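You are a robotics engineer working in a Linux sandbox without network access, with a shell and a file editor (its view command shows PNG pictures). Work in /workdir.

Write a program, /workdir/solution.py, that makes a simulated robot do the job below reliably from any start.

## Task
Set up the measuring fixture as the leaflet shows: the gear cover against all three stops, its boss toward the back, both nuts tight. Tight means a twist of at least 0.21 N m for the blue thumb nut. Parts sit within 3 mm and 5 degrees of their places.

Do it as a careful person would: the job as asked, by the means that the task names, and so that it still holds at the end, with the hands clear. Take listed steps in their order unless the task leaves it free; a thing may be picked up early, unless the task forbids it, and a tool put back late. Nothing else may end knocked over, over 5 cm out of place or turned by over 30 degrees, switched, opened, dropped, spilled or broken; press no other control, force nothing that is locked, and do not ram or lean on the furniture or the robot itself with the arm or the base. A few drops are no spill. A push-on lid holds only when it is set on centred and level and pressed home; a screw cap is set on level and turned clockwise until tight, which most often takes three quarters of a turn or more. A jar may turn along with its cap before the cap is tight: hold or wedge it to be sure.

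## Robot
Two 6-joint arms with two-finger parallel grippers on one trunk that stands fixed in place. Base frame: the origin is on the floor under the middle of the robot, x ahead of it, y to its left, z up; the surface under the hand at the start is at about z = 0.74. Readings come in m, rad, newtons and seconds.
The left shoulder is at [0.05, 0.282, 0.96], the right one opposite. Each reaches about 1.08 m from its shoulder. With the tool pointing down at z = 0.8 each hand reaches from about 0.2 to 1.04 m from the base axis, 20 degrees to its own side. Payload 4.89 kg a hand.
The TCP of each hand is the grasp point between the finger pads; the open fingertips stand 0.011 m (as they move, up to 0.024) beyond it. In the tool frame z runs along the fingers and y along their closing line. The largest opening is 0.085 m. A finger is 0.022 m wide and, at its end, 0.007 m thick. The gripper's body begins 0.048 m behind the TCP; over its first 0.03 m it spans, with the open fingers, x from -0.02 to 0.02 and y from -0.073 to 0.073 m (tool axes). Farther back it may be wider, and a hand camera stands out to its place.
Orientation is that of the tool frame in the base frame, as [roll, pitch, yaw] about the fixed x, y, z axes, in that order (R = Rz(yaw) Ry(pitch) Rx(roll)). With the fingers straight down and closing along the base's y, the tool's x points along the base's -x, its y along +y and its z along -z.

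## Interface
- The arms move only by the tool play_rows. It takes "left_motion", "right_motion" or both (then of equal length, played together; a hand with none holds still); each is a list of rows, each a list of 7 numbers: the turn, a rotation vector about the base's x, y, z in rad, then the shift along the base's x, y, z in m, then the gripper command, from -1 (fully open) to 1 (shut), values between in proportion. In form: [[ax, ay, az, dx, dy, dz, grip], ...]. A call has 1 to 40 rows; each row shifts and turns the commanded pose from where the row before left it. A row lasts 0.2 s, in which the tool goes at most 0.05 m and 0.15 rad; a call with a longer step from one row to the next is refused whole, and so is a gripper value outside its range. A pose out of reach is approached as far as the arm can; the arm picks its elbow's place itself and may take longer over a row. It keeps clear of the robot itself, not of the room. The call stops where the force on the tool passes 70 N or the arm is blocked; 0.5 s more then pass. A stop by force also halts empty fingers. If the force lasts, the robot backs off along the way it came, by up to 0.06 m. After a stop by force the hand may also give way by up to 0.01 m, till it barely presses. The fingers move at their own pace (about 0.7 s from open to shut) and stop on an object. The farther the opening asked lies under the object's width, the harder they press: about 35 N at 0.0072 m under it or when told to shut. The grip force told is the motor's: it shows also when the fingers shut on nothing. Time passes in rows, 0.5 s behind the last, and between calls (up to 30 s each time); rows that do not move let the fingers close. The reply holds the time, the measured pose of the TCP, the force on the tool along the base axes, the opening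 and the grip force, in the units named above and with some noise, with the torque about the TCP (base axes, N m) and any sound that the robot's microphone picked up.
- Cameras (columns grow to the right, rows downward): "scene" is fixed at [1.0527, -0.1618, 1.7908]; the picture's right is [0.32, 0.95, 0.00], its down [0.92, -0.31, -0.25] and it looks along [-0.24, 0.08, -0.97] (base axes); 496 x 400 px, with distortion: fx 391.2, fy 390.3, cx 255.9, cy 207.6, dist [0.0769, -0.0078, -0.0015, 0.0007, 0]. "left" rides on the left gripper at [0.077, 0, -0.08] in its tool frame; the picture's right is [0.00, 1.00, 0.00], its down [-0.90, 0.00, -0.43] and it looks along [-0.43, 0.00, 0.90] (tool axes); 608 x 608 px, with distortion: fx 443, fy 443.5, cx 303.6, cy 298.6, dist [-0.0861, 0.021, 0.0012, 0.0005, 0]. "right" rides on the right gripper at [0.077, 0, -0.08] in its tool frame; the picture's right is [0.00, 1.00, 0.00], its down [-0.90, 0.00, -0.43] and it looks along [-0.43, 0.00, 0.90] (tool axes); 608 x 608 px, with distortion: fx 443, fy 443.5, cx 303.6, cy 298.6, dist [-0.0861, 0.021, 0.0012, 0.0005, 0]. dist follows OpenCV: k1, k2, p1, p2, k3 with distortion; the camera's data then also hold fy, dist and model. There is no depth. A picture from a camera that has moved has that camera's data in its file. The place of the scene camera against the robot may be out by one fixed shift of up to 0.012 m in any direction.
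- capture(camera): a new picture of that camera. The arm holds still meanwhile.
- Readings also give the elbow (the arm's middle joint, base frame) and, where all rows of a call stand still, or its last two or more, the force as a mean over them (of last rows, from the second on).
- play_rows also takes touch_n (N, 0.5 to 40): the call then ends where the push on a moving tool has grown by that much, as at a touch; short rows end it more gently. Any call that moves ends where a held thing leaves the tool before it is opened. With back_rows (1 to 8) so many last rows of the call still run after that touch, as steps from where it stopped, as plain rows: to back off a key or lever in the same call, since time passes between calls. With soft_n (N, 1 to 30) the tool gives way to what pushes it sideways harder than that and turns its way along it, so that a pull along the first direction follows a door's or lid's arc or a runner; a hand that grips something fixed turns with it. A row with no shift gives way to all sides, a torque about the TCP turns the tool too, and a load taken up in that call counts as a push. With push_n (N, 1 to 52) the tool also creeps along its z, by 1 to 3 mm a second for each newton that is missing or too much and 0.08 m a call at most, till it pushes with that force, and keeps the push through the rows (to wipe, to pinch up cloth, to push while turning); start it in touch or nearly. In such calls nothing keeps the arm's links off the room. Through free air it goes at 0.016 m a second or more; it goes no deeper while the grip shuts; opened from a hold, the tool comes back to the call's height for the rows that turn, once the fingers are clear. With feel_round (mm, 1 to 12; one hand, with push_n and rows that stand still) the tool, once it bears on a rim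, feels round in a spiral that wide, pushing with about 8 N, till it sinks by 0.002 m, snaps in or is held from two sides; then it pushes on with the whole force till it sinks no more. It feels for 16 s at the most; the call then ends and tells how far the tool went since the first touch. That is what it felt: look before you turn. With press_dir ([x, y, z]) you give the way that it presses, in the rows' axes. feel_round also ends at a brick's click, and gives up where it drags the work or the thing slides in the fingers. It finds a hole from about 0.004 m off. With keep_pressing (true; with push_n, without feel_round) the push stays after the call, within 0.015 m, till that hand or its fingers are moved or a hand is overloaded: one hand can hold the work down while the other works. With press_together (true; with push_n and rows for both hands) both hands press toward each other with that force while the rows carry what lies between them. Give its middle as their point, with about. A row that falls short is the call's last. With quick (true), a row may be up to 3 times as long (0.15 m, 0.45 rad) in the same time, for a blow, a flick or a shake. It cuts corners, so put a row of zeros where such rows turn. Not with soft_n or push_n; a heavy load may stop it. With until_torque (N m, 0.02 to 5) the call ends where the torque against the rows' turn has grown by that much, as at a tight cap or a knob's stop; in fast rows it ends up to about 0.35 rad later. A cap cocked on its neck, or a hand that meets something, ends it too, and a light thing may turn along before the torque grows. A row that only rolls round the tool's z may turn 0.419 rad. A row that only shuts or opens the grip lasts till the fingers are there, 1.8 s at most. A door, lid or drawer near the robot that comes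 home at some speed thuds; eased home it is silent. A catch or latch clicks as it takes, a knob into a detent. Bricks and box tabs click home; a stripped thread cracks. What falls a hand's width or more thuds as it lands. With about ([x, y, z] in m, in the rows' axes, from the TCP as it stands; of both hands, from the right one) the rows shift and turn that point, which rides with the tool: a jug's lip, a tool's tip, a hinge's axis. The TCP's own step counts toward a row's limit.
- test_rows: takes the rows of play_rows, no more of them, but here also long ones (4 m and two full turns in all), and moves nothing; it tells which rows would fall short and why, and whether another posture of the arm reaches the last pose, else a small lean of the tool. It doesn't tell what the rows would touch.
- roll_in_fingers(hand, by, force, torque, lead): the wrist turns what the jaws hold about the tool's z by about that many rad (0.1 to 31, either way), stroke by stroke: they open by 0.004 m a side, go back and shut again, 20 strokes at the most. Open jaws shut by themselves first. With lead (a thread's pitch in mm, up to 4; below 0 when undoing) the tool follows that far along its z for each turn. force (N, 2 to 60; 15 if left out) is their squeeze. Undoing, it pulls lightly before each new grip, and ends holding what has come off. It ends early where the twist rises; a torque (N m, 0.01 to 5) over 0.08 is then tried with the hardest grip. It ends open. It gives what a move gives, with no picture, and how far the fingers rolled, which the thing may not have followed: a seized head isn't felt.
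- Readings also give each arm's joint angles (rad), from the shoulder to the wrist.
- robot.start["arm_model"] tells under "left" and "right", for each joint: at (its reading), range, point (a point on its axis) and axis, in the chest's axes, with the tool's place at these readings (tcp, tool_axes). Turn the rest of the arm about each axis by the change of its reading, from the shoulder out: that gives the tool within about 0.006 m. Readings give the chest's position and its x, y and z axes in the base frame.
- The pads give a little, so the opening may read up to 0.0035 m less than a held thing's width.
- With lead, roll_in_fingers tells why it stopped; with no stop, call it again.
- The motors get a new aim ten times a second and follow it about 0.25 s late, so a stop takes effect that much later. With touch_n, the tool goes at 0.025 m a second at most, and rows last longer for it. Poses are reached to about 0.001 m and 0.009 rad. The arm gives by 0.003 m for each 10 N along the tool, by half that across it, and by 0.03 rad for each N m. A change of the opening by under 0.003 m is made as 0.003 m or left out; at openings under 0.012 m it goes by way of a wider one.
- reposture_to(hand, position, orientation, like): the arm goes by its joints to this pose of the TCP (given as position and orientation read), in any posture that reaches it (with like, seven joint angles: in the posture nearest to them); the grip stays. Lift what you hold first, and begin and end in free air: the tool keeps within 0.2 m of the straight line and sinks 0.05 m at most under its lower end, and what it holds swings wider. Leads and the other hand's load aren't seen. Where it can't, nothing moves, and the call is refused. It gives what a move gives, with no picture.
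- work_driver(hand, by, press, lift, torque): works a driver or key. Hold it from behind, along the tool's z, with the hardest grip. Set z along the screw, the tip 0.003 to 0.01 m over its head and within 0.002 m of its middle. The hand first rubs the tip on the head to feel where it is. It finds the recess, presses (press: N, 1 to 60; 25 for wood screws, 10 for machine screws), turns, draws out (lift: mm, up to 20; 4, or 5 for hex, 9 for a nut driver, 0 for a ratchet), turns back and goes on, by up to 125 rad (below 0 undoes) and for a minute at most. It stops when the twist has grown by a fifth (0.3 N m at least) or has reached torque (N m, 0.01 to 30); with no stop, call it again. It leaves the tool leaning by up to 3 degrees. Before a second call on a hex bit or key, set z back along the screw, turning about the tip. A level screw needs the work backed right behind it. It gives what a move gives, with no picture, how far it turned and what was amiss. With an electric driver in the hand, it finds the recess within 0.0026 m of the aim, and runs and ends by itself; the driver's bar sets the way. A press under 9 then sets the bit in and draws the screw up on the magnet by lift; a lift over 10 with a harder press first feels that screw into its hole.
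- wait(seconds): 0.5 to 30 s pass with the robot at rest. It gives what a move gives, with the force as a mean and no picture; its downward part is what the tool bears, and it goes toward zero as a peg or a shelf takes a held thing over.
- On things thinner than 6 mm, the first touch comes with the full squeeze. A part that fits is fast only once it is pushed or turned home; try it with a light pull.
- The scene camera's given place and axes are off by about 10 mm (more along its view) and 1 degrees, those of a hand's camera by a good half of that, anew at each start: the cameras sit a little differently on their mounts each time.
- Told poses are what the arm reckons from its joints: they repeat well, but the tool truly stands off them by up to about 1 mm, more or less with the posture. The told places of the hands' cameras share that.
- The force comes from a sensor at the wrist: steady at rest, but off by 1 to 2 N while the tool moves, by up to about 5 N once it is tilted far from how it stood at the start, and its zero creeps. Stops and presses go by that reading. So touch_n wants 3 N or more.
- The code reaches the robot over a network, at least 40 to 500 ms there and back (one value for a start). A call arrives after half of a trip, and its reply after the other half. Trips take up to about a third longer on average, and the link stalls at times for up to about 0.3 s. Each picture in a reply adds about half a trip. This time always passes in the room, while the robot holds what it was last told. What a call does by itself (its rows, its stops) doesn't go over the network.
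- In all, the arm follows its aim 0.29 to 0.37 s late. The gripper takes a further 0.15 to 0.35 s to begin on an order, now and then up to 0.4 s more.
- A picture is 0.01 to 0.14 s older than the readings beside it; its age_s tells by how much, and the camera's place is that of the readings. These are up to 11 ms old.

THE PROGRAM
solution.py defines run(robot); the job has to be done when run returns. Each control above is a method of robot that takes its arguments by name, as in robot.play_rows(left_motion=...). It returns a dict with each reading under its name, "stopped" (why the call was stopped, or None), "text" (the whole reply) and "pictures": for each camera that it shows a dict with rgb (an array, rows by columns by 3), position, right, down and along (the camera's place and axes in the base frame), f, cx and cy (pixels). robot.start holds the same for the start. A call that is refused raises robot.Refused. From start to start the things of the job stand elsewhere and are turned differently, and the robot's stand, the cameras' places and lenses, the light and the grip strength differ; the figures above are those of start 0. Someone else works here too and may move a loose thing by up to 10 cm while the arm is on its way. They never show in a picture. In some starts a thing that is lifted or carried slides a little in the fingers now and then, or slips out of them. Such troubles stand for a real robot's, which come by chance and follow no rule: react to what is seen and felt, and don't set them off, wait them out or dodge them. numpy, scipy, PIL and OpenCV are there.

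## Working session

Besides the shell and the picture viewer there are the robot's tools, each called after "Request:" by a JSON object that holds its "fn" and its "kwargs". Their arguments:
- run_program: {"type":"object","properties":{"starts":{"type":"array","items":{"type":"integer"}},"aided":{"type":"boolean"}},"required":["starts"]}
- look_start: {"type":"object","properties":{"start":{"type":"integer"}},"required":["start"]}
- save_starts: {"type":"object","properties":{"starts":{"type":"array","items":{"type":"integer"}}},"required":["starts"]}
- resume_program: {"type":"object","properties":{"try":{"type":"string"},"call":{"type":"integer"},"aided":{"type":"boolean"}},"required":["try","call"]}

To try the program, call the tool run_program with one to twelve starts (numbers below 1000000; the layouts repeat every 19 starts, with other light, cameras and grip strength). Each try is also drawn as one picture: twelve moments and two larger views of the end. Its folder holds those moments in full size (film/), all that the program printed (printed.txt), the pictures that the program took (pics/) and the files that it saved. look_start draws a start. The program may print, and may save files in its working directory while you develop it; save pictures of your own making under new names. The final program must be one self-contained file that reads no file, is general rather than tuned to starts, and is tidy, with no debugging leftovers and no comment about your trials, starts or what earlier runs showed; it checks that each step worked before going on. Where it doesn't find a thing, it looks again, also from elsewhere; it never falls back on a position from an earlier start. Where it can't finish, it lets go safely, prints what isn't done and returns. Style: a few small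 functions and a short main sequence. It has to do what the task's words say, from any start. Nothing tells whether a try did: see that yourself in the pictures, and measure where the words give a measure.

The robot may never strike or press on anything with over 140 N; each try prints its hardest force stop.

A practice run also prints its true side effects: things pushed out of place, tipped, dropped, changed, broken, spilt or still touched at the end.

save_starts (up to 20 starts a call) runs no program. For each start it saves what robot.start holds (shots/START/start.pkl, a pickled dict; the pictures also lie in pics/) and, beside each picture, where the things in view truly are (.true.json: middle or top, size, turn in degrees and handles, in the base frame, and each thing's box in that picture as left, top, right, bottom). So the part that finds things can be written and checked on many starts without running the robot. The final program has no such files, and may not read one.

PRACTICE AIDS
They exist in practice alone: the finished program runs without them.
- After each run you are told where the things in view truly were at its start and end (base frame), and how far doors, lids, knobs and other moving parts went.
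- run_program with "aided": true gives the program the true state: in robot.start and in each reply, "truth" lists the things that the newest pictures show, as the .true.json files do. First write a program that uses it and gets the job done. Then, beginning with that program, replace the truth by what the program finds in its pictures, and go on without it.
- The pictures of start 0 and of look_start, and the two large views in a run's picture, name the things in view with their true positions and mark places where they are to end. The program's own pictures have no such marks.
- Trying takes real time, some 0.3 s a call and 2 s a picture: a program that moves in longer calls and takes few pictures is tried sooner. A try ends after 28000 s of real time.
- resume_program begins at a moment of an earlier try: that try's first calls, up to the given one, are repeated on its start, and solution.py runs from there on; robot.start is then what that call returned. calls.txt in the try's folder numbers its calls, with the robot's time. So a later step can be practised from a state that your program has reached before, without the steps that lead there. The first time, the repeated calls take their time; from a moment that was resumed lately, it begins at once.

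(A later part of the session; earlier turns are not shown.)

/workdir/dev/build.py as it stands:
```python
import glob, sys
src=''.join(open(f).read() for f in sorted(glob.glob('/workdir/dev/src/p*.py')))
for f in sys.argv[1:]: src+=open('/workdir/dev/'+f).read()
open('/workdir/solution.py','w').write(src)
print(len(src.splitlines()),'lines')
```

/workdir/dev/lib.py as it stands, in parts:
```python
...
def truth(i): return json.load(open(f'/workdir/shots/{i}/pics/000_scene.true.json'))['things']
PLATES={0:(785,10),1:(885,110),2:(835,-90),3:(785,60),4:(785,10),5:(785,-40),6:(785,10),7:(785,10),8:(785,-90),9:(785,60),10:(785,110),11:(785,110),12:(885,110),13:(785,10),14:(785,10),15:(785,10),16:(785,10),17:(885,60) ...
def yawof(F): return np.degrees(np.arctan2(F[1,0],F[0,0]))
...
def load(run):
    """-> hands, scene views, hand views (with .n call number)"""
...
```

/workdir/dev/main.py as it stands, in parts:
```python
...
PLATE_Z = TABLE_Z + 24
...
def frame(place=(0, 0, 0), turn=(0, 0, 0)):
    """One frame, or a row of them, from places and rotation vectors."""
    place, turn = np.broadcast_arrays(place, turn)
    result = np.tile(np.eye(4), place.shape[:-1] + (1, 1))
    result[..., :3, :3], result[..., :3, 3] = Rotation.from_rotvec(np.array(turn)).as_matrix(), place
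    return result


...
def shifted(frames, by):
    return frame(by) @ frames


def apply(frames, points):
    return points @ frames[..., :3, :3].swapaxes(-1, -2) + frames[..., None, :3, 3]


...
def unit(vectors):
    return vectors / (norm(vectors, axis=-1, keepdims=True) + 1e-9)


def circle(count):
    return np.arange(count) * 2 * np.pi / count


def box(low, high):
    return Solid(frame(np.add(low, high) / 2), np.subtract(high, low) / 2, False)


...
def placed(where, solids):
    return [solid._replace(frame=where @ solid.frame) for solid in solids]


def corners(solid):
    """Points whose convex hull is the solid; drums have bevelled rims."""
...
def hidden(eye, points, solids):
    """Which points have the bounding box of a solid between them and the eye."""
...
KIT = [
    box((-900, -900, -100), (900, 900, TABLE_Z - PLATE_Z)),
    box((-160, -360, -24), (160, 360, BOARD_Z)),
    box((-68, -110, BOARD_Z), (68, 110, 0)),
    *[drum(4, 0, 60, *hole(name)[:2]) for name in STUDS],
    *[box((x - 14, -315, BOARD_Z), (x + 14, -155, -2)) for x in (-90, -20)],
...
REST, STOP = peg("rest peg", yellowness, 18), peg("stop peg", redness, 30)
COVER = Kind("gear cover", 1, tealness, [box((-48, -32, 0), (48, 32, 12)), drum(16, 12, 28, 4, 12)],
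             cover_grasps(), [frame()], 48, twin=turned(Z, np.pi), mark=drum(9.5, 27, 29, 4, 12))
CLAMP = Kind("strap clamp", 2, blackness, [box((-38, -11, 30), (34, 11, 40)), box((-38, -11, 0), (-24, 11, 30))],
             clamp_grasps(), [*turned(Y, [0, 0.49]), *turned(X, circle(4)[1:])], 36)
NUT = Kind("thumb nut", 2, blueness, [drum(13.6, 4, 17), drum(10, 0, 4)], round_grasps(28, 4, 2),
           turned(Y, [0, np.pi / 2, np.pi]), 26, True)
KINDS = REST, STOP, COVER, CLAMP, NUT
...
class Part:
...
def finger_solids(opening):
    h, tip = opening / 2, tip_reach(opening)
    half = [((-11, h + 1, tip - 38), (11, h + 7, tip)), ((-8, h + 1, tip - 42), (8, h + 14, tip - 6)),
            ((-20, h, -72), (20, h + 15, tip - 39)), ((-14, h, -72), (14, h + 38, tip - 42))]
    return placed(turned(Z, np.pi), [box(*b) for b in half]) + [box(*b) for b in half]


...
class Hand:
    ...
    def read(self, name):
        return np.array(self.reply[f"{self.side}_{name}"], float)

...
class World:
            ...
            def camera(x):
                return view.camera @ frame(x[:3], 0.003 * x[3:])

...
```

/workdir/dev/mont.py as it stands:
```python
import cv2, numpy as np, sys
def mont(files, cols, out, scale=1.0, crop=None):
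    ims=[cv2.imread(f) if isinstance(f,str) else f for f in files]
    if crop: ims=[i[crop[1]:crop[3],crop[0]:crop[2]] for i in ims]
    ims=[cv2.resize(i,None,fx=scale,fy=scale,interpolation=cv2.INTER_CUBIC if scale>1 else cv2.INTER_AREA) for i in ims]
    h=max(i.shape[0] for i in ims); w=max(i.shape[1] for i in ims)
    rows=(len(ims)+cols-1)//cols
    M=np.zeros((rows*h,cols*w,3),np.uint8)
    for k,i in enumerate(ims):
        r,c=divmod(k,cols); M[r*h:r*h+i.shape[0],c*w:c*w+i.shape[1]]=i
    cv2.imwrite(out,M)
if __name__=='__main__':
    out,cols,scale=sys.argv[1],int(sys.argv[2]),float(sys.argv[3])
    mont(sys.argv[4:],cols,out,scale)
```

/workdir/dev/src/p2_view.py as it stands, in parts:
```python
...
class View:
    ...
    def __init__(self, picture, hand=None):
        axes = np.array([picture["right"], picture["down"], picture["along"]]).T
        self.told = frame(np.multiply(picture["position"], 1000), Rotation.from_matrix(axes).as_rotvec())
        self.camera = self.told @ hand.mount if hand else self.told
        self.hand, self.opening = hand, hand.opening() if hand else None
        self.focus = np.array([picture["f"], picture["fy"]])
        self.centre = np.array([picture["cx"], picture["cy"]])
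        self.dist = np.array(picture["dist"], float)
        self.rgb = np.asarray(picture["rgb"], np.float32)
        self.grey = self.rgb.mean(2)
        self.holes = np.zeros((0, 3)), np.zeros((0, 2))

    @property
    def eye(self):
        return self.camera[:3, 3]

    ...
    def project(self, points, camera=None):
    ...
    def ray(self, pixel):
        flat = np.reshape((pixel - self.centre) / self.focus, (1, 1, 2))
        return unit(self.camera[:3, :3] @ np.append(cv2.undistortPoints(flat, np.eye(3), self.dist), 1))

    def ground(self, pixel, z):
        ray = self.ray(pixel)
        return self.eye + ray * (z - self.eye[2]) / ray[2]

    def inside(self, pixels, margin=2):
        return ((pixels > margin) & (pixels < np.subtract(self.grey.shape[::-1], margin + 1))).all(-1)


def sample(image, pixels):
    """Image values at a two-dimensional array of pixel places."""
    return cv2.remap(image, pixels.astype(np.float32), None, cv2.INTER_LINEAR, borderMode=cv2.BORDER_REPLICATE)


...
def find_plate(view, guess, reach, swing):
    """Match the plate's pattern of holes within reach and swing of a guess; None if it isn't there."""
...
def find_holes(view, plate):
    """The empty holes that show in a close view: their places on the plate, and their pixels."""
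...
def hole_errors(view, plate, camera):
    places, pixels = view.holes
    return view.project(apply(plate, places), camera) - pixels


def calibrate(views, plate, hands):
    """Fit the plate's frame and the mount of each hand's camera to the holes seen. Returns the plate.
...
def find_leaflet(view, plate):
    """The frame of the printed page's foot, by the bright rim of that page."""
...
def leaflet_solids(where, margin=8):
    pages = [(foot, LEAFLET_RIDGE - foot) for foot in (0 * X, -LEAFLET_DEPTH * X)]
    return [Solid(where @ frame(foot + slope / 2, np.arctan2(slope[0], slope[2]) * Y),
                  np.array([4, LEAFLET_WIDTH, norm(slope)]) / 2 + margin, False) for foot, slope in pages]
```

Request:
{"fn": "run_program", "kwargs": {"starts": [2,4,5,6,7,8,11,15,16,17]}}

```text
start 2: the program ran to its end; ended at 61 s after 32 calls; force stops 0; side effects: none; picture: runs/010_start2/film.png
truly, at the start (base frame, m): short rest peg middle [0.833, -0.463, 0.755], turned -166.0 degrees; short rest peg middle [0.709, -0.063, 0.763], turned -16.0 degrees; short rest peg middle [0.874, -0.422, 0.763], turned 66.0 degrees; tall stop peg middle [0.643, -0.411, 0.748], turned -92.0 degrees; tall stop peg middle [0.701, -0.36, 0.756], turned 90.0 degrees; tall stop peg middle [0.73, -0.23, 0.769], turned -157.0 degrees; gear cover middle [0.81, 0.171, 0.762], turned -98.0 degrees; strap clamp middle [0.874, -0.364, 0.756], turned 162.0 degrees; strap clamp middle [0.991, -0.269, 0.753], turned -40.0 degrees; blue thumb nut middle [0.905, 0.1, 0.756], turned 90.0 degrees; blue thumb nut middle [0.905, 0.18, 0.756], turned 90.0 degrees; fixture leaflet middle [0.562, 0.027, 0.873], turned 90.0 degrees; grid plate middle [0.835, -0.09,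 0.786], turned 90.0 degrees
truly, at the end (base frame, m): short rest peg middle [0.833, -0.463, 0.755], turned -166.0 degrees; short rest peg middle [0.709, -0.063, 0.763], turned -16.0 degrees; short rest peg middle [0.874, -0.422, 0.763], turned 66.0 degrees; tall stop peg middle [0.643, -0.411, 0.748], turned -92.0 degrees; tall stop peg middle [0.701, -0.36, 0.756], turned 90.0 degrees; tall stop peg middle [0.73, -0.23, 0.769], turned -157.0 degrees; gear cover middle [0.81, 0.171, 0.762], turned -98.0 degrees; strap clamp middle [0.874, -0.364, 0.756], turned 162.0 degrees; strap clamp middle [0.991, -0.269, 0.753], turned -40.0 degrees; blue thumb nut middle [0.905, 0.1, 0.756], turned 90.0 degrees; blue thumb nut middle [0.905, 0.18, 0.756], turned 90.0 degrees; fixture leaflet middle [0.562, 0.027, 0.873], turned 90.0 degrees; grid plate middle [0.835, -0.09, 0.786], turned 90.0 degrees

start 4: the program ran to its end; ended at 54 s after 32 calls; force stops 0; side effects: none; picture: runs/010_start4/film.png
truly, at the start (base frame, m): short rest peg middle [0.631, -0.297, 0.763], turned 10.0 degrees; short rest peg middle [0.682, 0.055, 0.763], turned 164.0 degrees; short rest peg middle [0.705, -0.322, 0.763], turned -105.0 degrees; tall stop peg middle [0.611, -0.331, 0.761], turned -135.0 degrees; tall stop peg middle [0.734, -0.248, 0.769], turned 56.0 degrees; tall stop peg middle [0.658, 0.005, 0.769], turned 11.0 degrees; gear cover middle [0.744, 0.284, 0.762], turned -47.0 degrees; strap clamp middle [0.853, -0.196, 0.768], turned -41.0 degrees; strap clamp middle [0.954, -0.316, 0.753], turned -7.0 degrees; blue thumb nut middle [0.855, 0.2, 0.756], turned 90.0 degrees; blue thumb nut middle [0.855, 0.28, 0.756], turned 90.0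 degrees; fixture leaflet middle [0.515, 0.08, 0.873], turned 90.0 degrees; grid plate middle [0.785, 0.01, 0.786], turned 90.0 degrees; fixture kit board middle [0.785, 0.01, 0.759], turned 90.0 degrees
truly, at the end (base frame, m): short rest peg middle [0.631, -0.297, 0.763], turned 10.0 degrees; short rest peg middle [0.682, 0.055, 0.763], turned 164.0 degrees; short rest peg middle [0.705, -0.322, 0.763], turned -105.0 degrees; tall stop peg middle [0.611, -0.331, 0.761], turned -135.0 degrees; tall stop peg middle [0.734, -0.248, 0.769], turned 56.0 degrees; tall stop peg middle [0.658, 0.005, 0.769], turned 11.0 degrees; gear cover middle [0.744, 0.284, 0.762], turned -47.0 degrees; strap clamp middle [0.853, -0.196, 0.768], turned -41.0 degrees; strap clamp middle [0.954, -0.316, 0.753], turned -7.0 degrees; blue thumb nut middle [0.855, 0.2, 0.756], turned 90.0 degrees; blue thumb nut middle [0.855, 0.28, 0.756], turned 90.0 degrees; fixture leaflet middle [0.515, 0.08, 0.873], turned 90.0 degrees; grid plate middle [0.785, 0.01, 0.786], turned 90.0 degrees; fixture kit board middle [0.785, 0.01, 0.759], turned 90.0 degrees

start 5: the program ran to its end; ended at 60 s after 32 calls; force stops 0; side effects: none; picture: runs/010_start5/film.png
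truly, at the start (base frame, m): short rest peg middle [0.712, -0.365, 0.763], turned -149.0 degrees; short rest peg middle [0.593, -0.218, 0.748], turned -90.0 degrees; short rest peg middle [0.805, -0.33, 0.763], turned 115.0 degrees; tall stop peg middle [0.766, -0.43, 0.748], turned -1.0 degrees; tall stop peg middle [0.639, -0.338, 0.769], turned -25.0 degrees; tall stop peg middle [0.739, -0.187, 0.756], turned -71.0 degrees; gear cover middle [0.744, 0.262, 0.762], turned -180.0 degrees; strap clamp middle [0.891, -0.373, 0.756], turned 54.0 degrees; strap clamp middle [0.927, -0.196, 0.753], turned 11.0 degrees; blue thumb nut middle [0.855, 0.15, 0.756], turned 90.0 degrees; blue thumb nut middle [0.855, 0.23, 0.756], turned 90.0 degrees; fixture leaflet middle [0.515, 0.03, 0.873], turned 90.0 degrees; grid plate middle [0.785, -0.04, 0.786], turned 90.0 degrees
truly, at the end (base frame, m): short rest peg middle [0.712, -0.365, 0.763], turned -149.0 degrees; short rest peg middle [0.593, -0.218, 0.748], turned -90.0 degrees; short rest peg middle [0.805, -0.33, 0.763], turned 115.0 degrees; tall stop peg middle [0.766, -0.43, 0.748], turned -1.0 degrees; tall stop peg middle [0.639, -0.338, 0.769], turned -25.0 degrees; tall stop peg middle [0.739, -0.187, 0.756], turned -71.0 degrees; gear cover middle [0.744, 0.262, 0.762], turned -180.0 degrees; strap clamp middle [0.891, -0.373, 0.756], turned 54.0 degrees; strap clamp middle [0.927, -0.196, 0.753], turned 11.0 degrees; blue thumb nut middle [0.855, 0.15, 0.756], turned 90.0 degrees; blue thumb nut middle [0.855, 0.23, 0.756], turned 90.0 degrees; fixture leaflet middle [0.515, 0.03, 0.873], turned 90.0 degrees; grid plate middle [0.785, -0.04, 0.786], turned 90.0 degrees; fixture kit board middle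 [0.785, -0.04, 0.759], turned 90.0 degrees

start 6: the program ran to its end; ended at 69 s after 32 calls; force stops 0; side effects: none; picture: runs/010_start6/film.png
truly, at the start (base frame, m): short rest peg middle [0.629, -0.268, 0.763], turned -159.0 degrees; short rest peg middle [0.668, -0.071, 0.763], turned 51.0 degrees; short rest peg middle [0.825, -0.299, 0.763], turned 87.0 degrees; tall stop peg middle [0.659, -0.307, 0.769], turned 126.0 degrees; tall stop peg middle [0.612, -0.317, 0.761], turned 111.0 degrees; tall stop peg middle [0.777, -0.125, 0.769], turned -45.0 degrees; gear cover middle [0.758, 0.246, 0.762], turned -101.0 degrees; strap clamp middle [0.902, -0.143, 0.768], turned -159.0 degrees; strap clamp middle [0.95, -0.332, 0.753], turned 8.0 degrees; blue thumb nut middle [0.855, 0.2, 0.756], turned 90.0 degrees; blue thumb nut middle [0.78, 0.363, 0.756], turned -38.0 degrees; fixture leaflet middle [0.515, 0.08, 0.873], turned 90.0 degrees; grid plate middle [0.785, 0.01, 0.786], turned 90.0 degrees; fixture kit board middle [0.785, 0.01, 0.759], turned 90.0 degrees
truly, at the end (base frame, m): short rest peg middle [0.629, -0.268, 0.763], turned -159.0 degrees; short rest peg middle [0.668, -0.071, 0.763], turned 51.0 degrees; short rest peg middle [0.825, -0.299, 0.763], turned 87.0 degrees; tall stop peg middle [0.659, -0.307, 0.769], turned 126.0 degrees; tall stop peg middle [0.612, -0.317, 0.761], turned 111.0 degrees; tall stop peg middle [0.777, -0.125, 0.769], turned -45.0 degrees; gear cover middle [0.758, 0.246, 0.762], turned -101.0 degrees; strap clamp middle [0.902, -0.143, 0.768], turned -159.0 degrees; strap clamp middle [0.95, -0.332, 0.753], turned 8.0 degrees; blue thumb nut middle [0.855, 0.2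, 0.756], turned 90.0 degrees; blue thumb nut middle [0.78, 0.363, 0.756], turned -38.0 degrees; fixture leaflet middle [0.515, 0.08, 0.873], turned 90.0 degrees; grid plate middle [0.785, 0.01, 0.786], turned 90.0 degrees; fixture kit board middle [0.785, 0.01, 0.759], turned 90.0 degrees

start 7: the program ran to its end; ended at 54 s after 32 calls; force stops 0; side effects: none; picture: runs/010_start7/film.png
truly, at the start (base frame, m): short rest peg middle [0.742, -0.225, 0.763], turned -51.0 degrees; short rest peg middle [0.668, -0.062, 0.763], turned 48.0 degrees; short rest peg middle [0.777, -0.322, 0.763], turned 2.0 degrees; tall stop peg middle [0.809, -0.279, 0.756], turned -94.0 degrees; tall stop peg middle [0.797, -0.141, 0.769], turned 22.0 degrees; tall stop peg middle [0.594, -0.159, 0.748], turned 88.0 degrees; gear cover middle [0.729, 0.342, 0.762], turned -139.0 degrees; strap clamp middle [0.925, -0.283, 0.756], turned 90.0 degrees; strap clamp middle [0.953, -0.217, 0.753], turned 0.0 degrees; blue thumb nut middle [0.855, 0.2, 0.756], turned 90.0 degrees; blue thumb nut middle [0.855, 0.28, 0.756], turned 90.0 degrees; fixture leaflet middle [0.515, 0.08, 0.873], turned 90.0 degrees; grid plate middle [0.785, 0.01, 0.786], turned 90.0 degrees; fixture kit board middle [0.785, 0.01, 0.759], turned 90.0 degrees
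truly, at the end (base frame, m): short rest peg middle [0.742, -0.225, 0.763], turned -51.0 degrees; short rest peg middle [0.668, -0.062, 0.763], turned 48.0 degrees; short rest peg middle [0.777, -0.322, 0.763], turned 2.0 degrees; tall stop peg middle [0.809, -0.279, 0.756], turned -94.0 degrees; tall stop peg middle [0.797, -0.141, 0.769], turned 22.0 degrees; tall stop peg middle [0.594, -0.159, 0.748], turned 88.0 degrees; gear cover middle [0.729, 0.342, 0.762], turned -139.0 degrees; strap clamp middle [0.925, -0.283, 0.756], turned 90.0 degrees; strap clamp middle [0.953, -0.217, 0.753], turned 0.0 degrees; blue thumb nut middle [0.855, 0.2, 0.756], turned 90.0 degrees; blue thumb nut middle [0.855, 0.28, 0.756], turned 90.0 degrees; fixture leaflet middle [0.515, 0.08, 0.873], turned 90.0 degrees; grid plate middle [0.785, 0.01, 0.786], turned 90.0 degrees; fixture kit board middle [0.785, 0.01, 0.759], turned 90.0 degrees

start 8: the program ran to its end; ended at 65 s after 32 calls; force stops 0; side effects: none; picture: runs/010_start8/film.png
truly, at the start (base frame, m): short rest peg middle [0.649, -0.394, 0.763], turned -18.0 degrees; short rest peg middle [0.65, -0.185, 0.763], turned 176.0 degrees; short rest peg middle [0.708, -0.456, 0.755], turned 168.0 degrees; tall stop peg middle [0.795, -0.292, 0.769], turned -103.0 degrees; tall stop peg middle [0.647, -0.438, 0.769], turned -144.0 degrees; tall stop peg middle [0.677, -0.22, 0.769], turned -148.0 degrees; gear cover middle [0.758, 0.171, 0.762], turned -107.0 degrees; strap clamp middle [0.891, -0.403, 0.756], turned -45.0 degrees; strap clamp middle [0.876, -0.264, 0.768], turned 99.0 degrees; blue thumb nut middle [0.855, 0.1, 0.756], turned 90.0 degrees; blue thumb nut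 middle [0.855, 0.18, 0.756], turned 90.0 degrees; fixture leaflet middle [0.511, 0.004, 0.873], turned 90.0 degrees; grid plate middle [0.785, -0.09, 0.786], turned 90.0 degrees; fixture kit board middle [0.785, -0.09, 0.759], turned 90.0 degrees
truly, at the end (base frame, m): short rest peg middle [0.649, -0.394, 0.763], turned -18.0 degrees; short rest peg middle [0.65, -0.185, 0.763], turned 176.0 degrees; short rest peg middle [0.708, -0.456, 0.755], turned 168.0 degrees; tall stop peg middle [0.795, -0.292, 0.769], turned -103.0 degrees; tall stop peg middle [0.647, -0.438, 0.769], turned -144.0 degrees; tall stop peg middle [0.677, -0.22, 0.769], turned -148.0 degrees; gear cover middle [0.758, 0.171, 0.762], turned -107.0 degrees; strap clamp middle [0.891, -0.403, 0.756], turned -45.0 degrees; strap clamp middle [0.876, -0.264, 0.768], turned 99.0 degrees; blue thumb nut middle [0.855, 0.1, 0.756], turned 90.0 degrees; blue thumb nut middle [0.855, 0.18, 0.756], turned 90.0 degrees; fixture leaflet middle [0.511, 0.004, 0.873], turned 90.0 degrees; grid plate middle [0.785, -0.09, 0.786], turned 90.0 degrees; fixture kit board middle [0.785, -0.09, 0.759], turned 90.0 degrees

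start 11: the program ran to its end; ended at 54 s after 32 calls; force stops 0; side effects: none; picture: runs/010_start11/film.png
truly, at the start (base frame, m): short rest peg middle [0.825, -0.203, 0.763], turned 153.0 degrees; short rest peg middle [0.616, -0.073, 0.755], turned 72.0 degrees; short rest peg middle [0.816, -0.159, 0.763], turned 35.0 degrees; tall stop peg middle [0.823, -0.036, 0.769], turned -111.0 degrees; tall stop peg middle [0.683, -0.221, 0.769], turned -49.0 degrees; tall stop peg middle [0.636, 0.007, 0.769], turned 100.0 degrees; gear cover middle [0.711, 0.387, 0.762], turned 144.0 degrees; strap clamp middle [0.925, -0.241, 0.753], turned -126.0 degrees; strap clamp middle [0.912, -0.044, 0.756], turned 139.0 degrees; blue thumb nut middle [0.855, 0.3, 0.756], turned 90.0 degrees; blue thumb nut middle [0.855, 0.38, 0.756], turned 90.0 degrees; fixture leaflet middle [0.515, 0.18, 0.873], turned 90.0 degrees; grid plate middle [0.785, 0.11, 0.786], turned 90.0 degrees; fixture kit board middle [0.785, 0.11, 0.759], turned 90.0 degrees
truly, at the end (base frame, m): short rest peg middle [0.825, -0.203, 0.763], turned 153.0 degrees; short rest peg middle [0.616, -0.073, 0.755], turned 72.0 degrees; short rest peg middle [0.816, -0.159, 0.763], turned 35.0 degrees; tall stop peg middle [0.823, -0.036, 0.769], turned -111.0 degrees; tall stop peg middle [0.683, -0.221, 0.769], turned -49.0 degrees; tall stop peg middle [0.636, 0.007, 0.769], turned 100.0 degrees; gear cover middle [0.711, 0.387, 0.762], turned 144.0 degrees; strap clamp middle [0.925, -0.241, 0.753], turned -126.0 degrees; strap clamp middle [0.912, -0.044, 0.756], turned 139.0 degrees; blue thumb nut middle [0.855, 0.3, 0.756], turned 90.0 degrees; blue thumb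 nut middle [0.855, 0.38, 0.756], turned 90.0 degrees; fixture leaflet middle [0.515, 0.18, 0.873], turned 90.0 degrees; grid plate middle [0.785, 0.11, 0.786], turned 90.0 degrees; fixture kit board middle [0.785, 0.11, 0.759], turned 90.0 degrees

start 15: the program ran to its end; ended at 58 s after 32 calls; force stops 0; side effects: none; picture: runs/010_start15/film.png
truly, at the start (base frame, m): short rest peg middle [0.731, -0.288, 0.763], turned -143.0 degrees; short rest peg middle [0.664, -0.005, 0.763], turned -11.0 degrees; short rest peg middle [0.765, -0.225, 0.765], turned 90.0 degrees; tall stop peg middle [0.824, -0.295, 0.769], turned -89.0 degrees; tall stop peg middle [0.799, -0.225, 0.769], turned 108.0 degrees; tall stop peg middle [0.732, -0.161, 0.769], turned -147.0 degrees; gear cover middle [0.7, 0.3, 0.762], turned -76.0 degrees; strap clamp middle [0.96, -0.146, 0.751], turned 111.0 degrees; strap clamp middle [0.905, -0.273, 0.756], turned -92.0 degrees; blue thumb nut middle [0.855, 0.2, 0.756], turned 90.0 degrees; blue thumb nut middle [0.781, 0.283, 0.756], turned -50.0 degrees; fixture leaflet middle [0.515, 0.08, 0.873], turned 90.0 degrees
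truly, at the end (base frame, m): short rest peg middle [0.731, -0.288, 0.763], turned -143.0 degrees; short rest peg middle [0.664, -0.005, 0.763], turned -11.0 degrees; short rest peg middle [0.765, -0.225, 0.765], turned 90.0 degrees; tall stop peg middle [0.824, -0.295, 0.769], turned -89.0 degrees; tall stop peg middle [0.799, -0.225, 0.769], turned 108.0 degrees; tall stop peg middle [0.732, -0.161, 0.769], turned -147.0 degrees; gear cover middle [0.7, 0.3, 0.762], turned -76.0 degrees; strap clamp middle [0.96, -0.146, 0.751], turned 111.0 degrees; strap clamp middle [0.905, -0.273, 0.756], turned -92.0 degrees; blue thumb nut middle [0.855, 0.2, 0.756], turned 90.0 degrees; blue thumb nut middle [0.781, 0.283, 0.756], turned -50.0 degrees; fixture leaflet middle [0.515, 0.08, 0.873], turned 90.0 degrees; grid plate middle [0.785, 0.01, 0.786], turned 90.0 degrees; fixture kit board middle [0.785, 0.01, 0.759], turned 90.0 degrees

start 16: the program ran to its end; ended at 56 s after 32 calls; force stops 0; side effects: none; picture: runs/010_start16/film.png
truly, at the start (base frame, m): short rest peg middle [0.814, -0.192, 0.763], turned 92.0 degrees; short rest peg middle [0.67, 0.129, 0.763], turned -72.0 degrees; short rest peg middle [0.805, -0.303, 0.763], turned 11.0 degrees; tall stop peg middle [0.796, -0.356, 0.761], turned 107.0 degrees; tall stop peg middle [0.729, -0.276, 0.769], turned 9.0 degrees; tall stop peg middle [0.651, -0.158, 0.756], turned 89.0 degrees; gear cover middle [0.719, 0.28, 0.762], turned 157.0 degrees; strap clamp middle [0.91, -0.257, 0.766], turned 173.0 degrees; strap clamp middle [0.931, -0.178, 0.756], turned 116.0 degrees; blue thumb nut middle [0.855, 0.2, 0.756], turned 90.0 degrees; blue thumb nut middle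 [0.779, 0.36, 0.756], turned 163.0 degrees; fixture leaflet middle [0.515, 0.08, 0.873], turned 90.0 degrees; grid plate middle [0.785, 0.01, 0.786], turned 90.0 degrees; fixture kit board middle [0.785, 0.01, 0.759], turned 90.0 degrees
truly, at the end (base frame, m): short rest peg middle [0.814, -0.192, 0.763], turned 92.0 degrees; short rest peg middle [0.67, 0.129, 0.763], turned -72.0 degrees; short rest peg middle [0.805, -0.303, 0.763], turned 11.0 degrees; tall stop peg middle [0.796, -0.356, 0.761], turned 107.0 degrees; tall stop peg middle [0.729, -0.276, 0.769], turned 9.0 degrees; tall stop peg middle [0.651, -0.158, 0.756], turned 89.0 degrees; gear cover middle [0.719, 0.28, 0.762], turned 157.0 degrees; strap clamp middle [0.91, -0.257, 0.766], turned 173.0 degrees; strap clamp middle [0.931, -0.178, 0.756], turned 116.0 degrees; blue thumb nut middle [0.855, 0.2, 0.756], turned 90.0 degrees; blue thumb nut middle [0.779, 0.36, 0.756], turned 163.0 degrees; fixture leaflet middle [0.515, 0.08, 0.873], turned 90.0 degrees; grid plate middle [0.785, 0.01, 0.786], turned 90.0 degrees; fixture kit board middle [0.785, 0.01, 0.759], turned 90.0 degrees

start 17: the program ran to its end; ended at 60 s after 32 calls; force stops 0; side effects: none; picture: runs/010_start17/film.png
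truly, at the start (base frame, m): short rest peg middle [0.74, -0.202, 0.763], turned 126.0 degrees; short rest peg middle [0.788, 0.017, 0.763], turned 136.0 degrees; short rest peg middle [0.918, -0.223, 0.763], turned 170.0 degrees; tall stop peg middle [0.689, -0.289, 0.748], turned 89.0 degrees; tall stop peg middle [0.906, -0.287, 0.769], turned -153.0 degrees; tall stop peg middle [0.754, -0.077, 0.756], turned -126.0 degrees; gear cover middle [0.786, 0.3, 0.762], turned 45.0 degrees; strap clamp middle [1.041, -0.305, 0.753], turned -65.0 degrees; strap clamp middle [1.029, -0.121, 0.756], turned -63.0 degrees; blue thumb nut middle [0.955, 0.25, 0.756], turned 90.0 degrees; blue thumb nut middle [0.877, 0.376, 0.756], turned -95.0 degrees; fixture leaflet middle [0.615, 0.13, 0.873], turned 90.0 degrees
truly, at the end (base frame, m): short rest peg middle [0.74, -0.202, 0.763], turned 126.0 degrees; short rest peg middle [0.788, 0.017, 0.763], turned 136.0 degrees; short rest peg middle [0.918, -0.223, 0.763], turned 170.0 degrees; tall stop peg middle [0.689, -0.289, 0.748], turned 89.0 degrees; tall stop peg middle [0.906, -0.287, 0.769], turned -153.0 degrees; tall stop peg middle [0.754, -0.077, 0.756], turned -126.0 degrees; gear cover middle [0.786, 0.3, 0.762], turned 45.0 degrees; strap clamp middle [1.041, -0.305, 0.753], turned -65.0 degrees; strap clamp middle [1.029, -0.121, 0.756], turned -63.0 degrees; blue thumb nut middle [0.955, 0.25, 0.756], turned 90.0 degrees; blue thumb nut middle [0.877, 0.376, 0.756], turned -95.0 degrees; fixture leaflet middle [0.615, 0.13, 0.873], turned 90.0 degrees; grid plate middle [0.885, 0.06, 0.786], turned 90.0 degrees
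```

```bash
cd /workdir/dev
cat > src/p4_see.py <<'E'


# ---------------------------------------------------------------- finding parts in pictures

FREE, STEADY, HELD = (8, 8, 8, 0.2, 0.2, 0.2), (2, 2, 1, 0.02, 0.02, 0.05), (1.5, 1, 1, 0.006, 0.03, 0.006)


def silhouette(view, pieces, where):
    mask = np.zeros(view.grey.shape, np.uint8)
    for piece in pieces:
        hull = cv2.convexHull(view.project(apply(where, piece)).astype(np.float32))
        cv2.fillConvexPoly(mask, (hull * 16).astype(np.int32), 1, shift=4)
    return mask


def fingers(view):
    return placed(view.tool, finger_solids(view.opening)) if view.hand else []


def colour_map(view, kind):
    if kind not in view.maps:
        smooth = cv2.GaussianBlur(view.rgb, None, 0.7) * 165 / np.median(view.grey[:380])
        view.maps[kind] = kind.colour(*np.moveaxis(smooth, 2, 0)).clip(0, 1).astype(np.float32)
    return view.maps[kind]


def outline(view, pieces, where, blockers):
    """The visible points of a shape's outline, in its own frame, and their outward normals in the picture."""
    points, normals = [], []
    for piece in pieces:
        flat = view.project(apply(where, piece))
        ring = cv2.convexHull(flat.astype(np.float32), returnPoints=False)[:, 0]
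        ring = np.append(ring, ring[0])
        runs = np.diff(flat[ring], axis=0)
        along = np.append(0, np.cumsum(norm(runs, axis=1)))
        at = np.linspace(0, along[-1], int(np.clip(along[-1] / 3, 12, 150)) + 2)[1:-1]
        points.append(np.stack([np.interp(at, along, c) for c in piece[ring].T], 1))
        normals.append(unit(runs[np.searchsorted(along, at) - 1]) @ [[0, -1], [1, 0]])
    points, normals = np.vstack(points), np.vstack(normals)
    pixels = view.project(apply(where, points))
    keep = ((sample(silhouette(view, pieces, where), (pixels + 2.5 * normals)[None])[0] == 0)
            & view.inside(pixels, 5) & ~hidden(view.eye, apply(where, points), blockers + fingers(view)))
    return points[keep], normals[keep]


def find_edges(view, kind, pixels, normals, reach):
    """How far along each normal the part's colour ends, and whether it does so at all."""
    def along(offsets):
        return pixels[:, None] + offsets[..., None] * normals[:, None]

    steps = np.arange(-reach - 2, reach + 3.0)
    profile = sample(colour_map(view, kind), along(steps))
    drops = profile[:, :-4] - profile[:, 4:]
    offsets = steps[2:-2][(drops - 0.3 * np.abs(steps[2:-2]) / reach).argmax(1)]
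    for _ in range(3):
        rgb = sample(view.rgb, along(offsets[:, None] + np.linspace(-2.5, 2.5, 11)))
        rgb -= rgb[:, -2:].mean(1, keepdims=True)
        inner = rgb[:, :2].mean(1, keepdims=True)
        share = ((rgb * inner).sum(2) / ((inner ** 2).sum(2) + 1)).clip(0, 1)
        offsets = offsets + (share.mean(1) - 0.5) * 5.5
    return offsets, drops.max(1) > 0.3


def refine(kind, guess, views, blockers, slack=FREE, axes=np.eye(4)):
    """Fit the part's outline to the pictures. Returns its frame and the share of the outline that fits.

    slack is the doubt in the guess: shifts along the given axes, then turns about them.
    """
    pivot = axes.copy()
    pivot[:3, 3] = Part(kind, guess).middle
    x = np.zeros(6)
    for reach in (12, 8, 5, 4, 3, 3):
        steps = (x + np.vstack([np.zeros(6), 1e-3 * np.eye(6)])) * slack
        trials = pivot @ frame(steps[:, :3], steps[:, 3:]) @ inv(pivot) @ guess
        rows, fits = [np.c_[np.eye(6), -x]], [np.zeros(1, bool)]
        for view in views:
            points, normals = outline(view, kind.pieces, trials[0], blockers)
            if len(points) >= 8:
                pixels = view.project(apply(trials, points))
                offsets, found = find_edges(view, kind, pixels[0], normals, reach)
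                slopes = 1e3 * ((pixels[1:] - pixels[0]) * normals).sum(2).T
                weights = found / np.sqrt(1 + (offsets * 3 / reach) ** 4) * 12 / np.sqrt(len(points))
                rows.append(np.c_[slopes, offsets] * weights[:, None])
                fits.append(found & (np.abs(offsets) < 1.5))
        rows = np.vstack(rows)
        x = x + np.linalg.lstsq(rows[:, :6], rows[:, 6], rcond=None)[0]
    return trials[0], np.concatenate(fits).mean()


def mark_shown(kind, where, views, blockers):
    """The evidence that the edges of the kind's mark lie where this frame puts them."""
    evidence = 0
    for view in views:
        own = placed(where, [box(*np.add(s.frame[:3, 3], np.outer((-1, 1), s.half - (1.5, 1.5, 0.5))))
                             for s in kind.body])
        points, normals = outline(view, [corners(kind.mark)], where, blockers + own)
        if len(points):
            across = view.project(apply(where, points))[:, None] + np.arange(-3, 3.1)[:, None] * normals[:, None]
            rgb = np.log(sample(view.rgb, across) + 20)
            steps = (rgb[:, 2:] - rgb[:, :-2])[:, 1:-1]
            evidence += (np.abs(steps).max((1, 2)).clip(0, 0.2) - 0.08).sum()
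    return evidence


def best_shift(view, signed, kind, where):
    """Slide the part's silhouette over a map that is 1 on its colour and -1 elsewhere: score, middle's pixel."""
    mask = silhouette(view, kind.pieces, where)
    x, y, w, h = cv2.boundingRect(mask)
    middle = Part(kind, where).middle
    reach = int(view.focus[0] * (10 + kind.radius / 2) / norm(middle - view.eye))
    if not w:
        return 0, view.project(middle)
    patch = cv2.getRectSubPix(signed, (w + 2 * reach, h + 2 * reach), (x + (w - 1) / 2, y + (h - 1) / 2))
    scores = cv2.matchTemplate(patch, mask[y:y + h, x:x + w].astype(np.float32), cv2.TM_CCORR)
    _, score, _, at = cv2.minMaxLoc(scores)
    return score / reach ** 2, view.project(middle) + at - reach


def fit_near(kind, spot, maps, blockers):
    """Try each posture and heading about a spot in the views' signed maps. Returns a frame and its fit."""
    guesses = []
    for posture in kind.postures:
        for angle in circle(1 if kind.round and abs(posture[2, 2]) > 0.99 else 24):
            where = frame(spot, angle * Z) @ posture @ frame(-kind.middle)
            scores, pixels = zip(*[best_shift(view, signed, kind, where) for view, signed in maps.items()])
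            across = [np.eye(3) - np.outer(*[view.ray(pixel)] * 2) for view, pixel in zip(maps, pixels)]
            pulls = [a @ (view.eye - spot) for a, view in zip(across, maps)]
            shift = np.linalg.solve(sum(across) + 0.003 * np.eye(3), sum(pulls))
            guesses.append((sum(scores), shifted(where, shift)))
    guesses.sort(key=lambda guess: -guess[0])
    views = list(maps)
    where, fit = max((refine(kind, guess, views, blockers) for _, guess in guesses[:4]), key=lambda pair: pair[1])
    if kind.mark:
        where = max((where, where @ kind.twin), key=lambda w: mark_shown(kind, w, views, blockers) + 3 * w[2, 2])
    return refine(kind, where, views, blockers)


def blobs(view, signed, kind, blockers):
    """Patches of about the part's size: how far off the picture's middle, the spot on the table, the mask."""
    solid = cv2.morphologyEx((signed > 0).astype(np.uint8), cv2.MORPH_OPEN, np.ones((3, 3)))
    count, labels, stats, middles = cv2.connectedComponentsWithStats(solid)
    for k in range(1, count):
        spot = view.ground(middles[k], PLATE_Z - 3)
        share = stats[k, 4] / np.pi / (view.focus[0] * kind.radius / norm(spot - view.eye)) ** 2
        if 0.08 < share < 2 and 0 < view.eye[2] - spot[2] > 0.45 * norm(spot - view.eye):
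            if not hidden(view.eye, spot[None] + 10 * Z, blockers)[0]:
                yield norm(middles[k] - view.centre), spot, view, labels == k


def find_parts(kind, count, views, known, blockers):
    """Look for so many more parts of a kind, beside the known ones."""
    def erase(mask_of):
        for view, signed in maps.items():
            signed[cv2.dilate(mask_of(view), np.ones((5, 5))) > 0] = -0.3

    def shows(view, spot):
        points = spot + kind.radius * 0.6 * np.vstack([X, -X, Y, -Y]) + 8 * Z
        return view.inside(view.project(points)).all() and not hidden(view.eye, points, blockers + fingers(view)).any()

    maps, found = {view: 2 * colour_map(view, kind) - 1 for view in views}, []
    erase(lambda view: silhouette(view, [corners(s) for s in fingers(view)], np.eye(4)))
    for part in known:
        erase(lambda view: silhouette(view, part.kind.pieces, part.frame))
    seeds = sorted((seed for view in views for seed in blobs(view, maps[view], kind, blockers)), key=lambda s: s[0])
    for _, spot, seen_in, mask in 2 * seeds:
        if len(found) == count or (maps[seen_in][mask] > 0).mean() < 0.35:
            continue
        usable = sorted((v for v in views if shows(v, spot)), key=lambda v: norm(v.eye - spot))
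        if len(usable) < 2:
            continue
        where, fit = fit_near(kind, spot, {view: maps[view] for view in usable[:4]}, blockers)
        part = Part(kind, where)
        if fit > 0.55 and -22 < part.middle[2] - PLATE_Z < 70:
            part.fit = fit, len(usable)
            found.append(part)
            erase(lambda view: silhouette(view, kind.pieces, where))
        else:
            maps[seen_in][mask] = -0.3
    return found
E
python3 - <<'E'
s=open('src/p2_view.py').read()
s=s.replace("        self.holes = np.zeros((0, 3)), np.zeros((0, 2))\n","        self.holes, self.maps = (np.zeros((0, 3)), np.zeros((0, 2))), {}\n")
open('src/p2_view.py','w').write(s)
E
cat >> lib.py <<'E'
SURVEYS={**{i:f'009_start{i}' for i in (0,1,3,12)},**{i:f'010_start{i}' for i in (2,4,5,6,7,8,11,15,16,17)}}
NAMES={'sh':REST,'ta':STOP,'ge':COVER,'st':CLAMP,'bl':NUT}
CENTRE={REST:(0,0,3),STOP:(0,0,9),COVER:(0,0,14),CLAMP:(-2,0,20),NUT:(0,0,8.5)}
def anchor(v,P):
    v.holes=find_holes(v,P)
    if len(v.holes[0])>=3:
        c=lambda x: v.camera@frame(x[:3],.003*x[3:])
        v.camera=c(least_squares(lambda x:np.r_[x,2*hole_errors(v,P,c(x)).ravel()],np.zeros(6),loss='soft_l1').x)
def surveyed(i):
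    hs,S,V=load(SURVEYS[i]); P0=frame((*PLATES[i],764))
    for k,v in enumerate(V):
        if k in (0,1,2,3,8,9,10,11): v.holes=find_holes(v,find_plate(v,P0,30,0.05))
    P=calibrate(V,P0,hs)
    for v in V: v.holes=find_holes(v,P)
    P=calibrate(V,P,hs)
    for v in V: anchor(v,P)
    Ps=find_plate(S[0],frame((800,0,764)),300,.5); L=inv(Ps)@find_leaflet(S[0],Ps)
    return hs,S,V,P,L
def draw(v,parts,col=(0,255,0),scale=1):
    im=v.rgb[...,::-1].astype(np.uint8).copy()
    if scale!=1: im=cv2.resize(im,None,fx=scale,fy=scale,interpolation=cv2.INTER_CUBIC)
    for p in parts:
        for pcs,c in ((p.kind.pieces,col),([corners(p.kind.mark)] if p.kind.mark else [],(255,0,255))):
            if pcs:
                pts,_=outline(v,pcs,p.frame,[])
                for q in v.project(apply(p.frame,pts)): cv2.circle(im,tuple(((q+.5)*scale-.5).round().astype(int)),0,c,-1)
    return im
E
cat > t_see.py <<'E'
from lib import *
import main
out={}
for i in map(int,sys.argv[1:]) if len(sys.argv)>1 else sorted(SURVEYS):
    hs,S,V,P,L=surveyed(i); B=placed(P,KIT+leaflet_solids(L,0)); t=time.time(); parts=[]
    T=[x for x in truth(i) if x['name'][:2] in NAMES]
    Lt=[x for x in truth(i) if 'leaflet' in x['name']][0]
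    off=P[:3,3]-(*PLATES[i],764); msg=[]
    for kind in KINDS:
        F=find_parts(kind,kind.count,V,parts,B); parts+=F
        if len(F)<kind.count: msg.append(f'MISSING {kind.name}')
        for p in F:
            c=apply(p.frame,np.array([CENTRE[kind]]))[0]-off
            x=min((x for x in T if NAMES[x['name'][:2]] is kind),key=lambda x:norm(np.array(x['centre'])*1000-c))
            e=c-np.array(x['centre'])*1000; tilt=np.degrees(np.arccos(p.frame[2,2].clip(-1,1)))
            dy=0 if kind.round else (yawof(p.frame)-x['yaw']+180)%360-180
            bad=norm(e)>2 or abs(tilt-x['tilt'])>4 or abs(dy)>2 or p.fit[0]<.8
            msg.append(f"{kind.name[:4]}{'!'+str(e)+f' t{tilt-x['tilt']:.0f} y{dy:.0f}' if bad else f' {norm(e):.1f}'} ({p.fit[0]:.2f},{p.fit[1]})")
    print(i,f'{time.time()-t:.0f}s plate',off,round(P[1,0]*1000,1),'leaf',L[:2,3]-(np.array(Lt['centre'][:2])*1000+[96.5,0]-PLATES[i]),' '.join(msg))
    out[i]=(P,L,[(KINDS.index(p.kind),p.frame) for p in parts])
if len(sys.argv)==1: pickle.dump(out,open('worlds.pkl','wb'))
E
python3 t_see.py
```

```text
0 4s plate [-0.36  0.7  -0.15] 0.4 leaf [0. 0.] rest 0.2 (0.82,4) rest 0.8 (0.80,2) rest 0.4 (0.88,4) stop 0.4 (0.98,5) stop 0.5 (0.99,4) stop 0.2 (0.99,7) gear![ 0.06  0.   -1.03] t0 y-0 (0.77,2) stra 0.7 (0.95,5) stra 1.8 (0.88,3) thum 0.8 (0.90,6) thum 0.8 (0.89,4)
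1 3s plate [-0.43 -0.17  0.1 ] -0.5 leaf [-1.21  1.39] rest![ 0.43 -0.26 -2.24] t1 y0 (0.76,2) rest 0.2 (0.82,10) rest 0.5 (0.85,4) stop 0.7 (0.91,9) stop 0.6 (0.99,4) stop 0.2 (0.94,3) gear 1.1 (0.98,2) stra 0.5 (0.88,8) stra 0.7 (0.88,5) thum![ 0.68  0.29 -0.12] t7 y0 (0.95,4) thum![ 0.13 -0.31  4.47] t175 y0 (0.89,7)
2 4s plate [-0.6  -0.14 -0.31] -0.1 leaf [0.04 1.63] rest 0.8 (0.89,5) rest 0.3 (0.86,4) rest![-0.21  0.09 -0.01] t3 y0 (0.56,8) stop 0.5 (0.95,3) stop 0.2 (0.99,7) stop![-0.64 -0.35 -0.56] t-8 y0 (0.97,2) gear![ 0.65  2.05 -0.18] t5 y-1 (0.97,2) stra 0.8 (0.86,4) stra![-0.31  0.   -3.5 ] t-4 y1 (0.74,5) thum![ 1.85 -0.61  2.06] t58 y0 (0.84,3) thum![ 0.05 -0.12  4.97] t180 y0 (0.91,6)
3 3s plate [ 0.36 -1.35  0.57] -0.5 leaf [-19.5   0. ] rest![-0.87 -0.12 -0.85] t4 y0 (0.72,4) rest![-1.35 -0.86 -2.29] t-16 y0 (0.81,4) rest![-0.17  0.27 -0.41] t2 y0 (0.77,9) stop 0.2 (0.99,8) stop 0.1 (0.98,4) stop 0.3 (0.99,4) gear 0.6 (0.97,2) stra 0.5 (0.93,3) stra 0.9 (0.94,3) thum 1.0 (0.94,6) thum![0.14 0.03 4.75] t179 y0 (0.92,6)
4 4s plate [-0.34 -0.11 -0.57] 0.5 leaf [-3.25  0.1 ] rest![ 0.58 -0.24 -0.69] t3 y0 (0.74,4) rest![-0.36 -0.14 -0.66] t3 y0 (0.79,3) rest 0.3 (0.84,7) stop 0.4 (0.95,4) stop 0.3 (0.99,3) stop 0.3 (0.99,8) gear![ 0.47  0.24 -0.35] t3 y0 (0.77,2) stra 0.8 (0.91,6) stra 0.5 (0.92,3) thum 0.9 (0.88,4) thum![-0.04  0.04  4.83] t180 y0 (0.94,6)
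5 4s plate [0.63 0.52 0.42] 0.7 leaf [0. 0.] rest![-0.78  1.33 -0.43] t8 y0 (0.68,6) rest![ 1.32  0.15 -0.42] t5 y0 (0.71,4) rest![-0.45 -0.23 -2.32] t-9 y0 (0.81,2) stop 0.2 (0.98,3) stop 1.0 (1.00,9) stop 1.9 (0.95,4) gear![ 0.14 -1.59 -0.76] t6 y0 (0.96,2) stra 0.9 (0.86,5) stra 1.6 (0.91,6) thum 0.9 (0.92,4) thum![-0.02  0.09  4.84] t179 y0 (0.94,5)
6 3s plate [ 0.97 -0.9   0.54] -0.3 leaf [-9.5  6.5] rest 0.8 (0.83,4) rest![-1.78 -0.22 -1.32] t6 y0 (0.70,3) rest![-0.41 -0.29 -0.76] t2 y0 (0.71,10) stop 0.5 (0.99,4) stop 0.8 (0.99,3) stop 0.3 (0.98,11) gear 1.8 (0.97,2) stra 0.9 (0.94,5) stra![ 0.43 -1.04 -2.13] t1 y-1 (0.89,3) thum![ 0.2  -0.03  5.19] t175 y0 (0.96,2) thum![ 0.1  -0.09  4.87] t179 y0 (0.92,6)
7 3s plate [0.59 0.75 0.6 ] 0.6 leaf [-3.21 -1.4 ] rest![ 0.13 -0.02 -0.69] t2 y0 (0.75,6) rest![ 0.42 -0.25 -1.2 ] t1 y0 (0.78,4) rest![-0.19 -0.17 -0.49] t1 y0 (0.77,9) stop 0.7 (0.95,4) stop 0.2 (0.99,12) stop 0.5 (0.82,3) gear 0.8 (0.89,2) stra 0.8 (0.85,3) stra 1.6 (0.90,2) thum![-0.03  0.02  4.95] t177 y0 (0.90,4) thum![0.01 0.11 4.83] t179 y0 (0.94,5)
8 3s plate [-0.55  0.3  -0.54] 0.5 leaf [-5.5  1. ] rest 0.3 (0.88,4) rest 0.5 (0.86,4) rest![-0.29 -0.29 -0.33] t2 y0 (0.79,6) stop 0.1 (0.99,6) stop 0.2 (0.94,7) stop 0.3 (0.99,4) gear 0.7 (0.86,3) stra 1.5 (0.86,2) stra 0.6 (0.85,3) thum![1.38 0.88 1.7 ] t54 y0 (0.85,5) thum![1.62 0.69 1.3 ] t53 y0 (0.83,6)
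11 4s plate [-0.62  0.03 -0.01] 0.6 leaf [-1.66 -3.36] rest![ 0.46 -0.22 -0.61] t3 y0 (0.73,4) rest 0.3 (0.83,4) rest![-0.49  0.82 -2.28] t4 y0 (0.74,2) stop 0.3 (0.99,4) stop 0.2 (0.99,11) stop 0.1 (0.99,5) gear![ 0.04  0.34 -1.4 ] t1 y0 (0.78,2) stra 0.4 (0.82,6) stra 0.9 (0.87,2) thum 0.7 (0.92,4) thum![-0.01  0.22  4.66] t179 y0 (0.93,6)
12 4s plate [-0.33 -0.46 -1.07] -1.4 leaf [-5.34 -0.69] rest![ 0.31 -2.76 -0.81] t14 y0 (0.56,2) rest 0.5 (0.85,4) rest![-0.3   0.34 -0.47] t1 y0 (0.61,9) stop 1.2 (0.98,2) stop 0.8 (0.97,4) stop 0.2 (0.98,8) gear 1.1 (0.88,2) stra![ 0.54 -0.02 -1.13] t1 y1 (0.79,6) stra 0.2 (0.98,3) thum![ 0.8   0.19 -0.17] t7 y0 (0.94,4) thum![ 0.27 -0.22  4.79] t178 y0 (0.91,7)
15 4s plate [-0.34 -1.09 -0.18] 0.1 leaf [-4.71 -1.43] rest![-0.1  -0.32 -0.66] t1 y0 (0.74,4) rest 0.4 (0.83,5) rest![-0.23 -0.01 -0.32] t2 y0 (0.72,8) stop 0.3 (0.97,4) stop 0.1 (0.99,5) stop 0.2 (0.98,9) gear 0.5 (0.93,2) stra 0.3 (0.93,4) stra 0.9 (0.90,3) thum 0.8 (0.88,4) thum 0.8 (0.91,6)
16 4s plate [-0.67  1.03 -0.91] 0.8 leaf [1.8  1.82] rest 0.4 (0.85,6) rest 0.4 (0.84,4) rest 0.4 (0.83,6) stop 0.4 (0.97,4) stop 0.5 (0.99,5) stop 0.4 (0.96,4) gear 0.9 (0.87,2) stra 0.3 (0.89,3) stra 0.7 (0.93,4) thum![-0.51 -0.19  6.67] t172 y0 (0.98,2) thum![-0.07  0.22  4.71] t180 y0 (0.93,6)
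17 5s plate [-0.59 -0.96 -0.21] -1.6 leaf [-1.5 -1.5] rest![-0.32 -0.14  0.22] t4 y0 (0.64,5) rest![-1.57 -1.9  -0.38] t11 y0 (0.62,4) rest![-0.5   0.08 -0.94] t1 y0 (0.57,9) stop 0.8 (0.98,5) stop 0.5 (0.94,4) stop![-0.83  0.17  0.27] t-4 y0 (0.96,2) gear 0.5 (0.92,2) stra 0.8 (0.89,6) stra 1.1 (0.87,3) thum![ 0.47 -0.05  5.08] t174 y0 (0.87,3) thum 1.1 (0.92,7)
```

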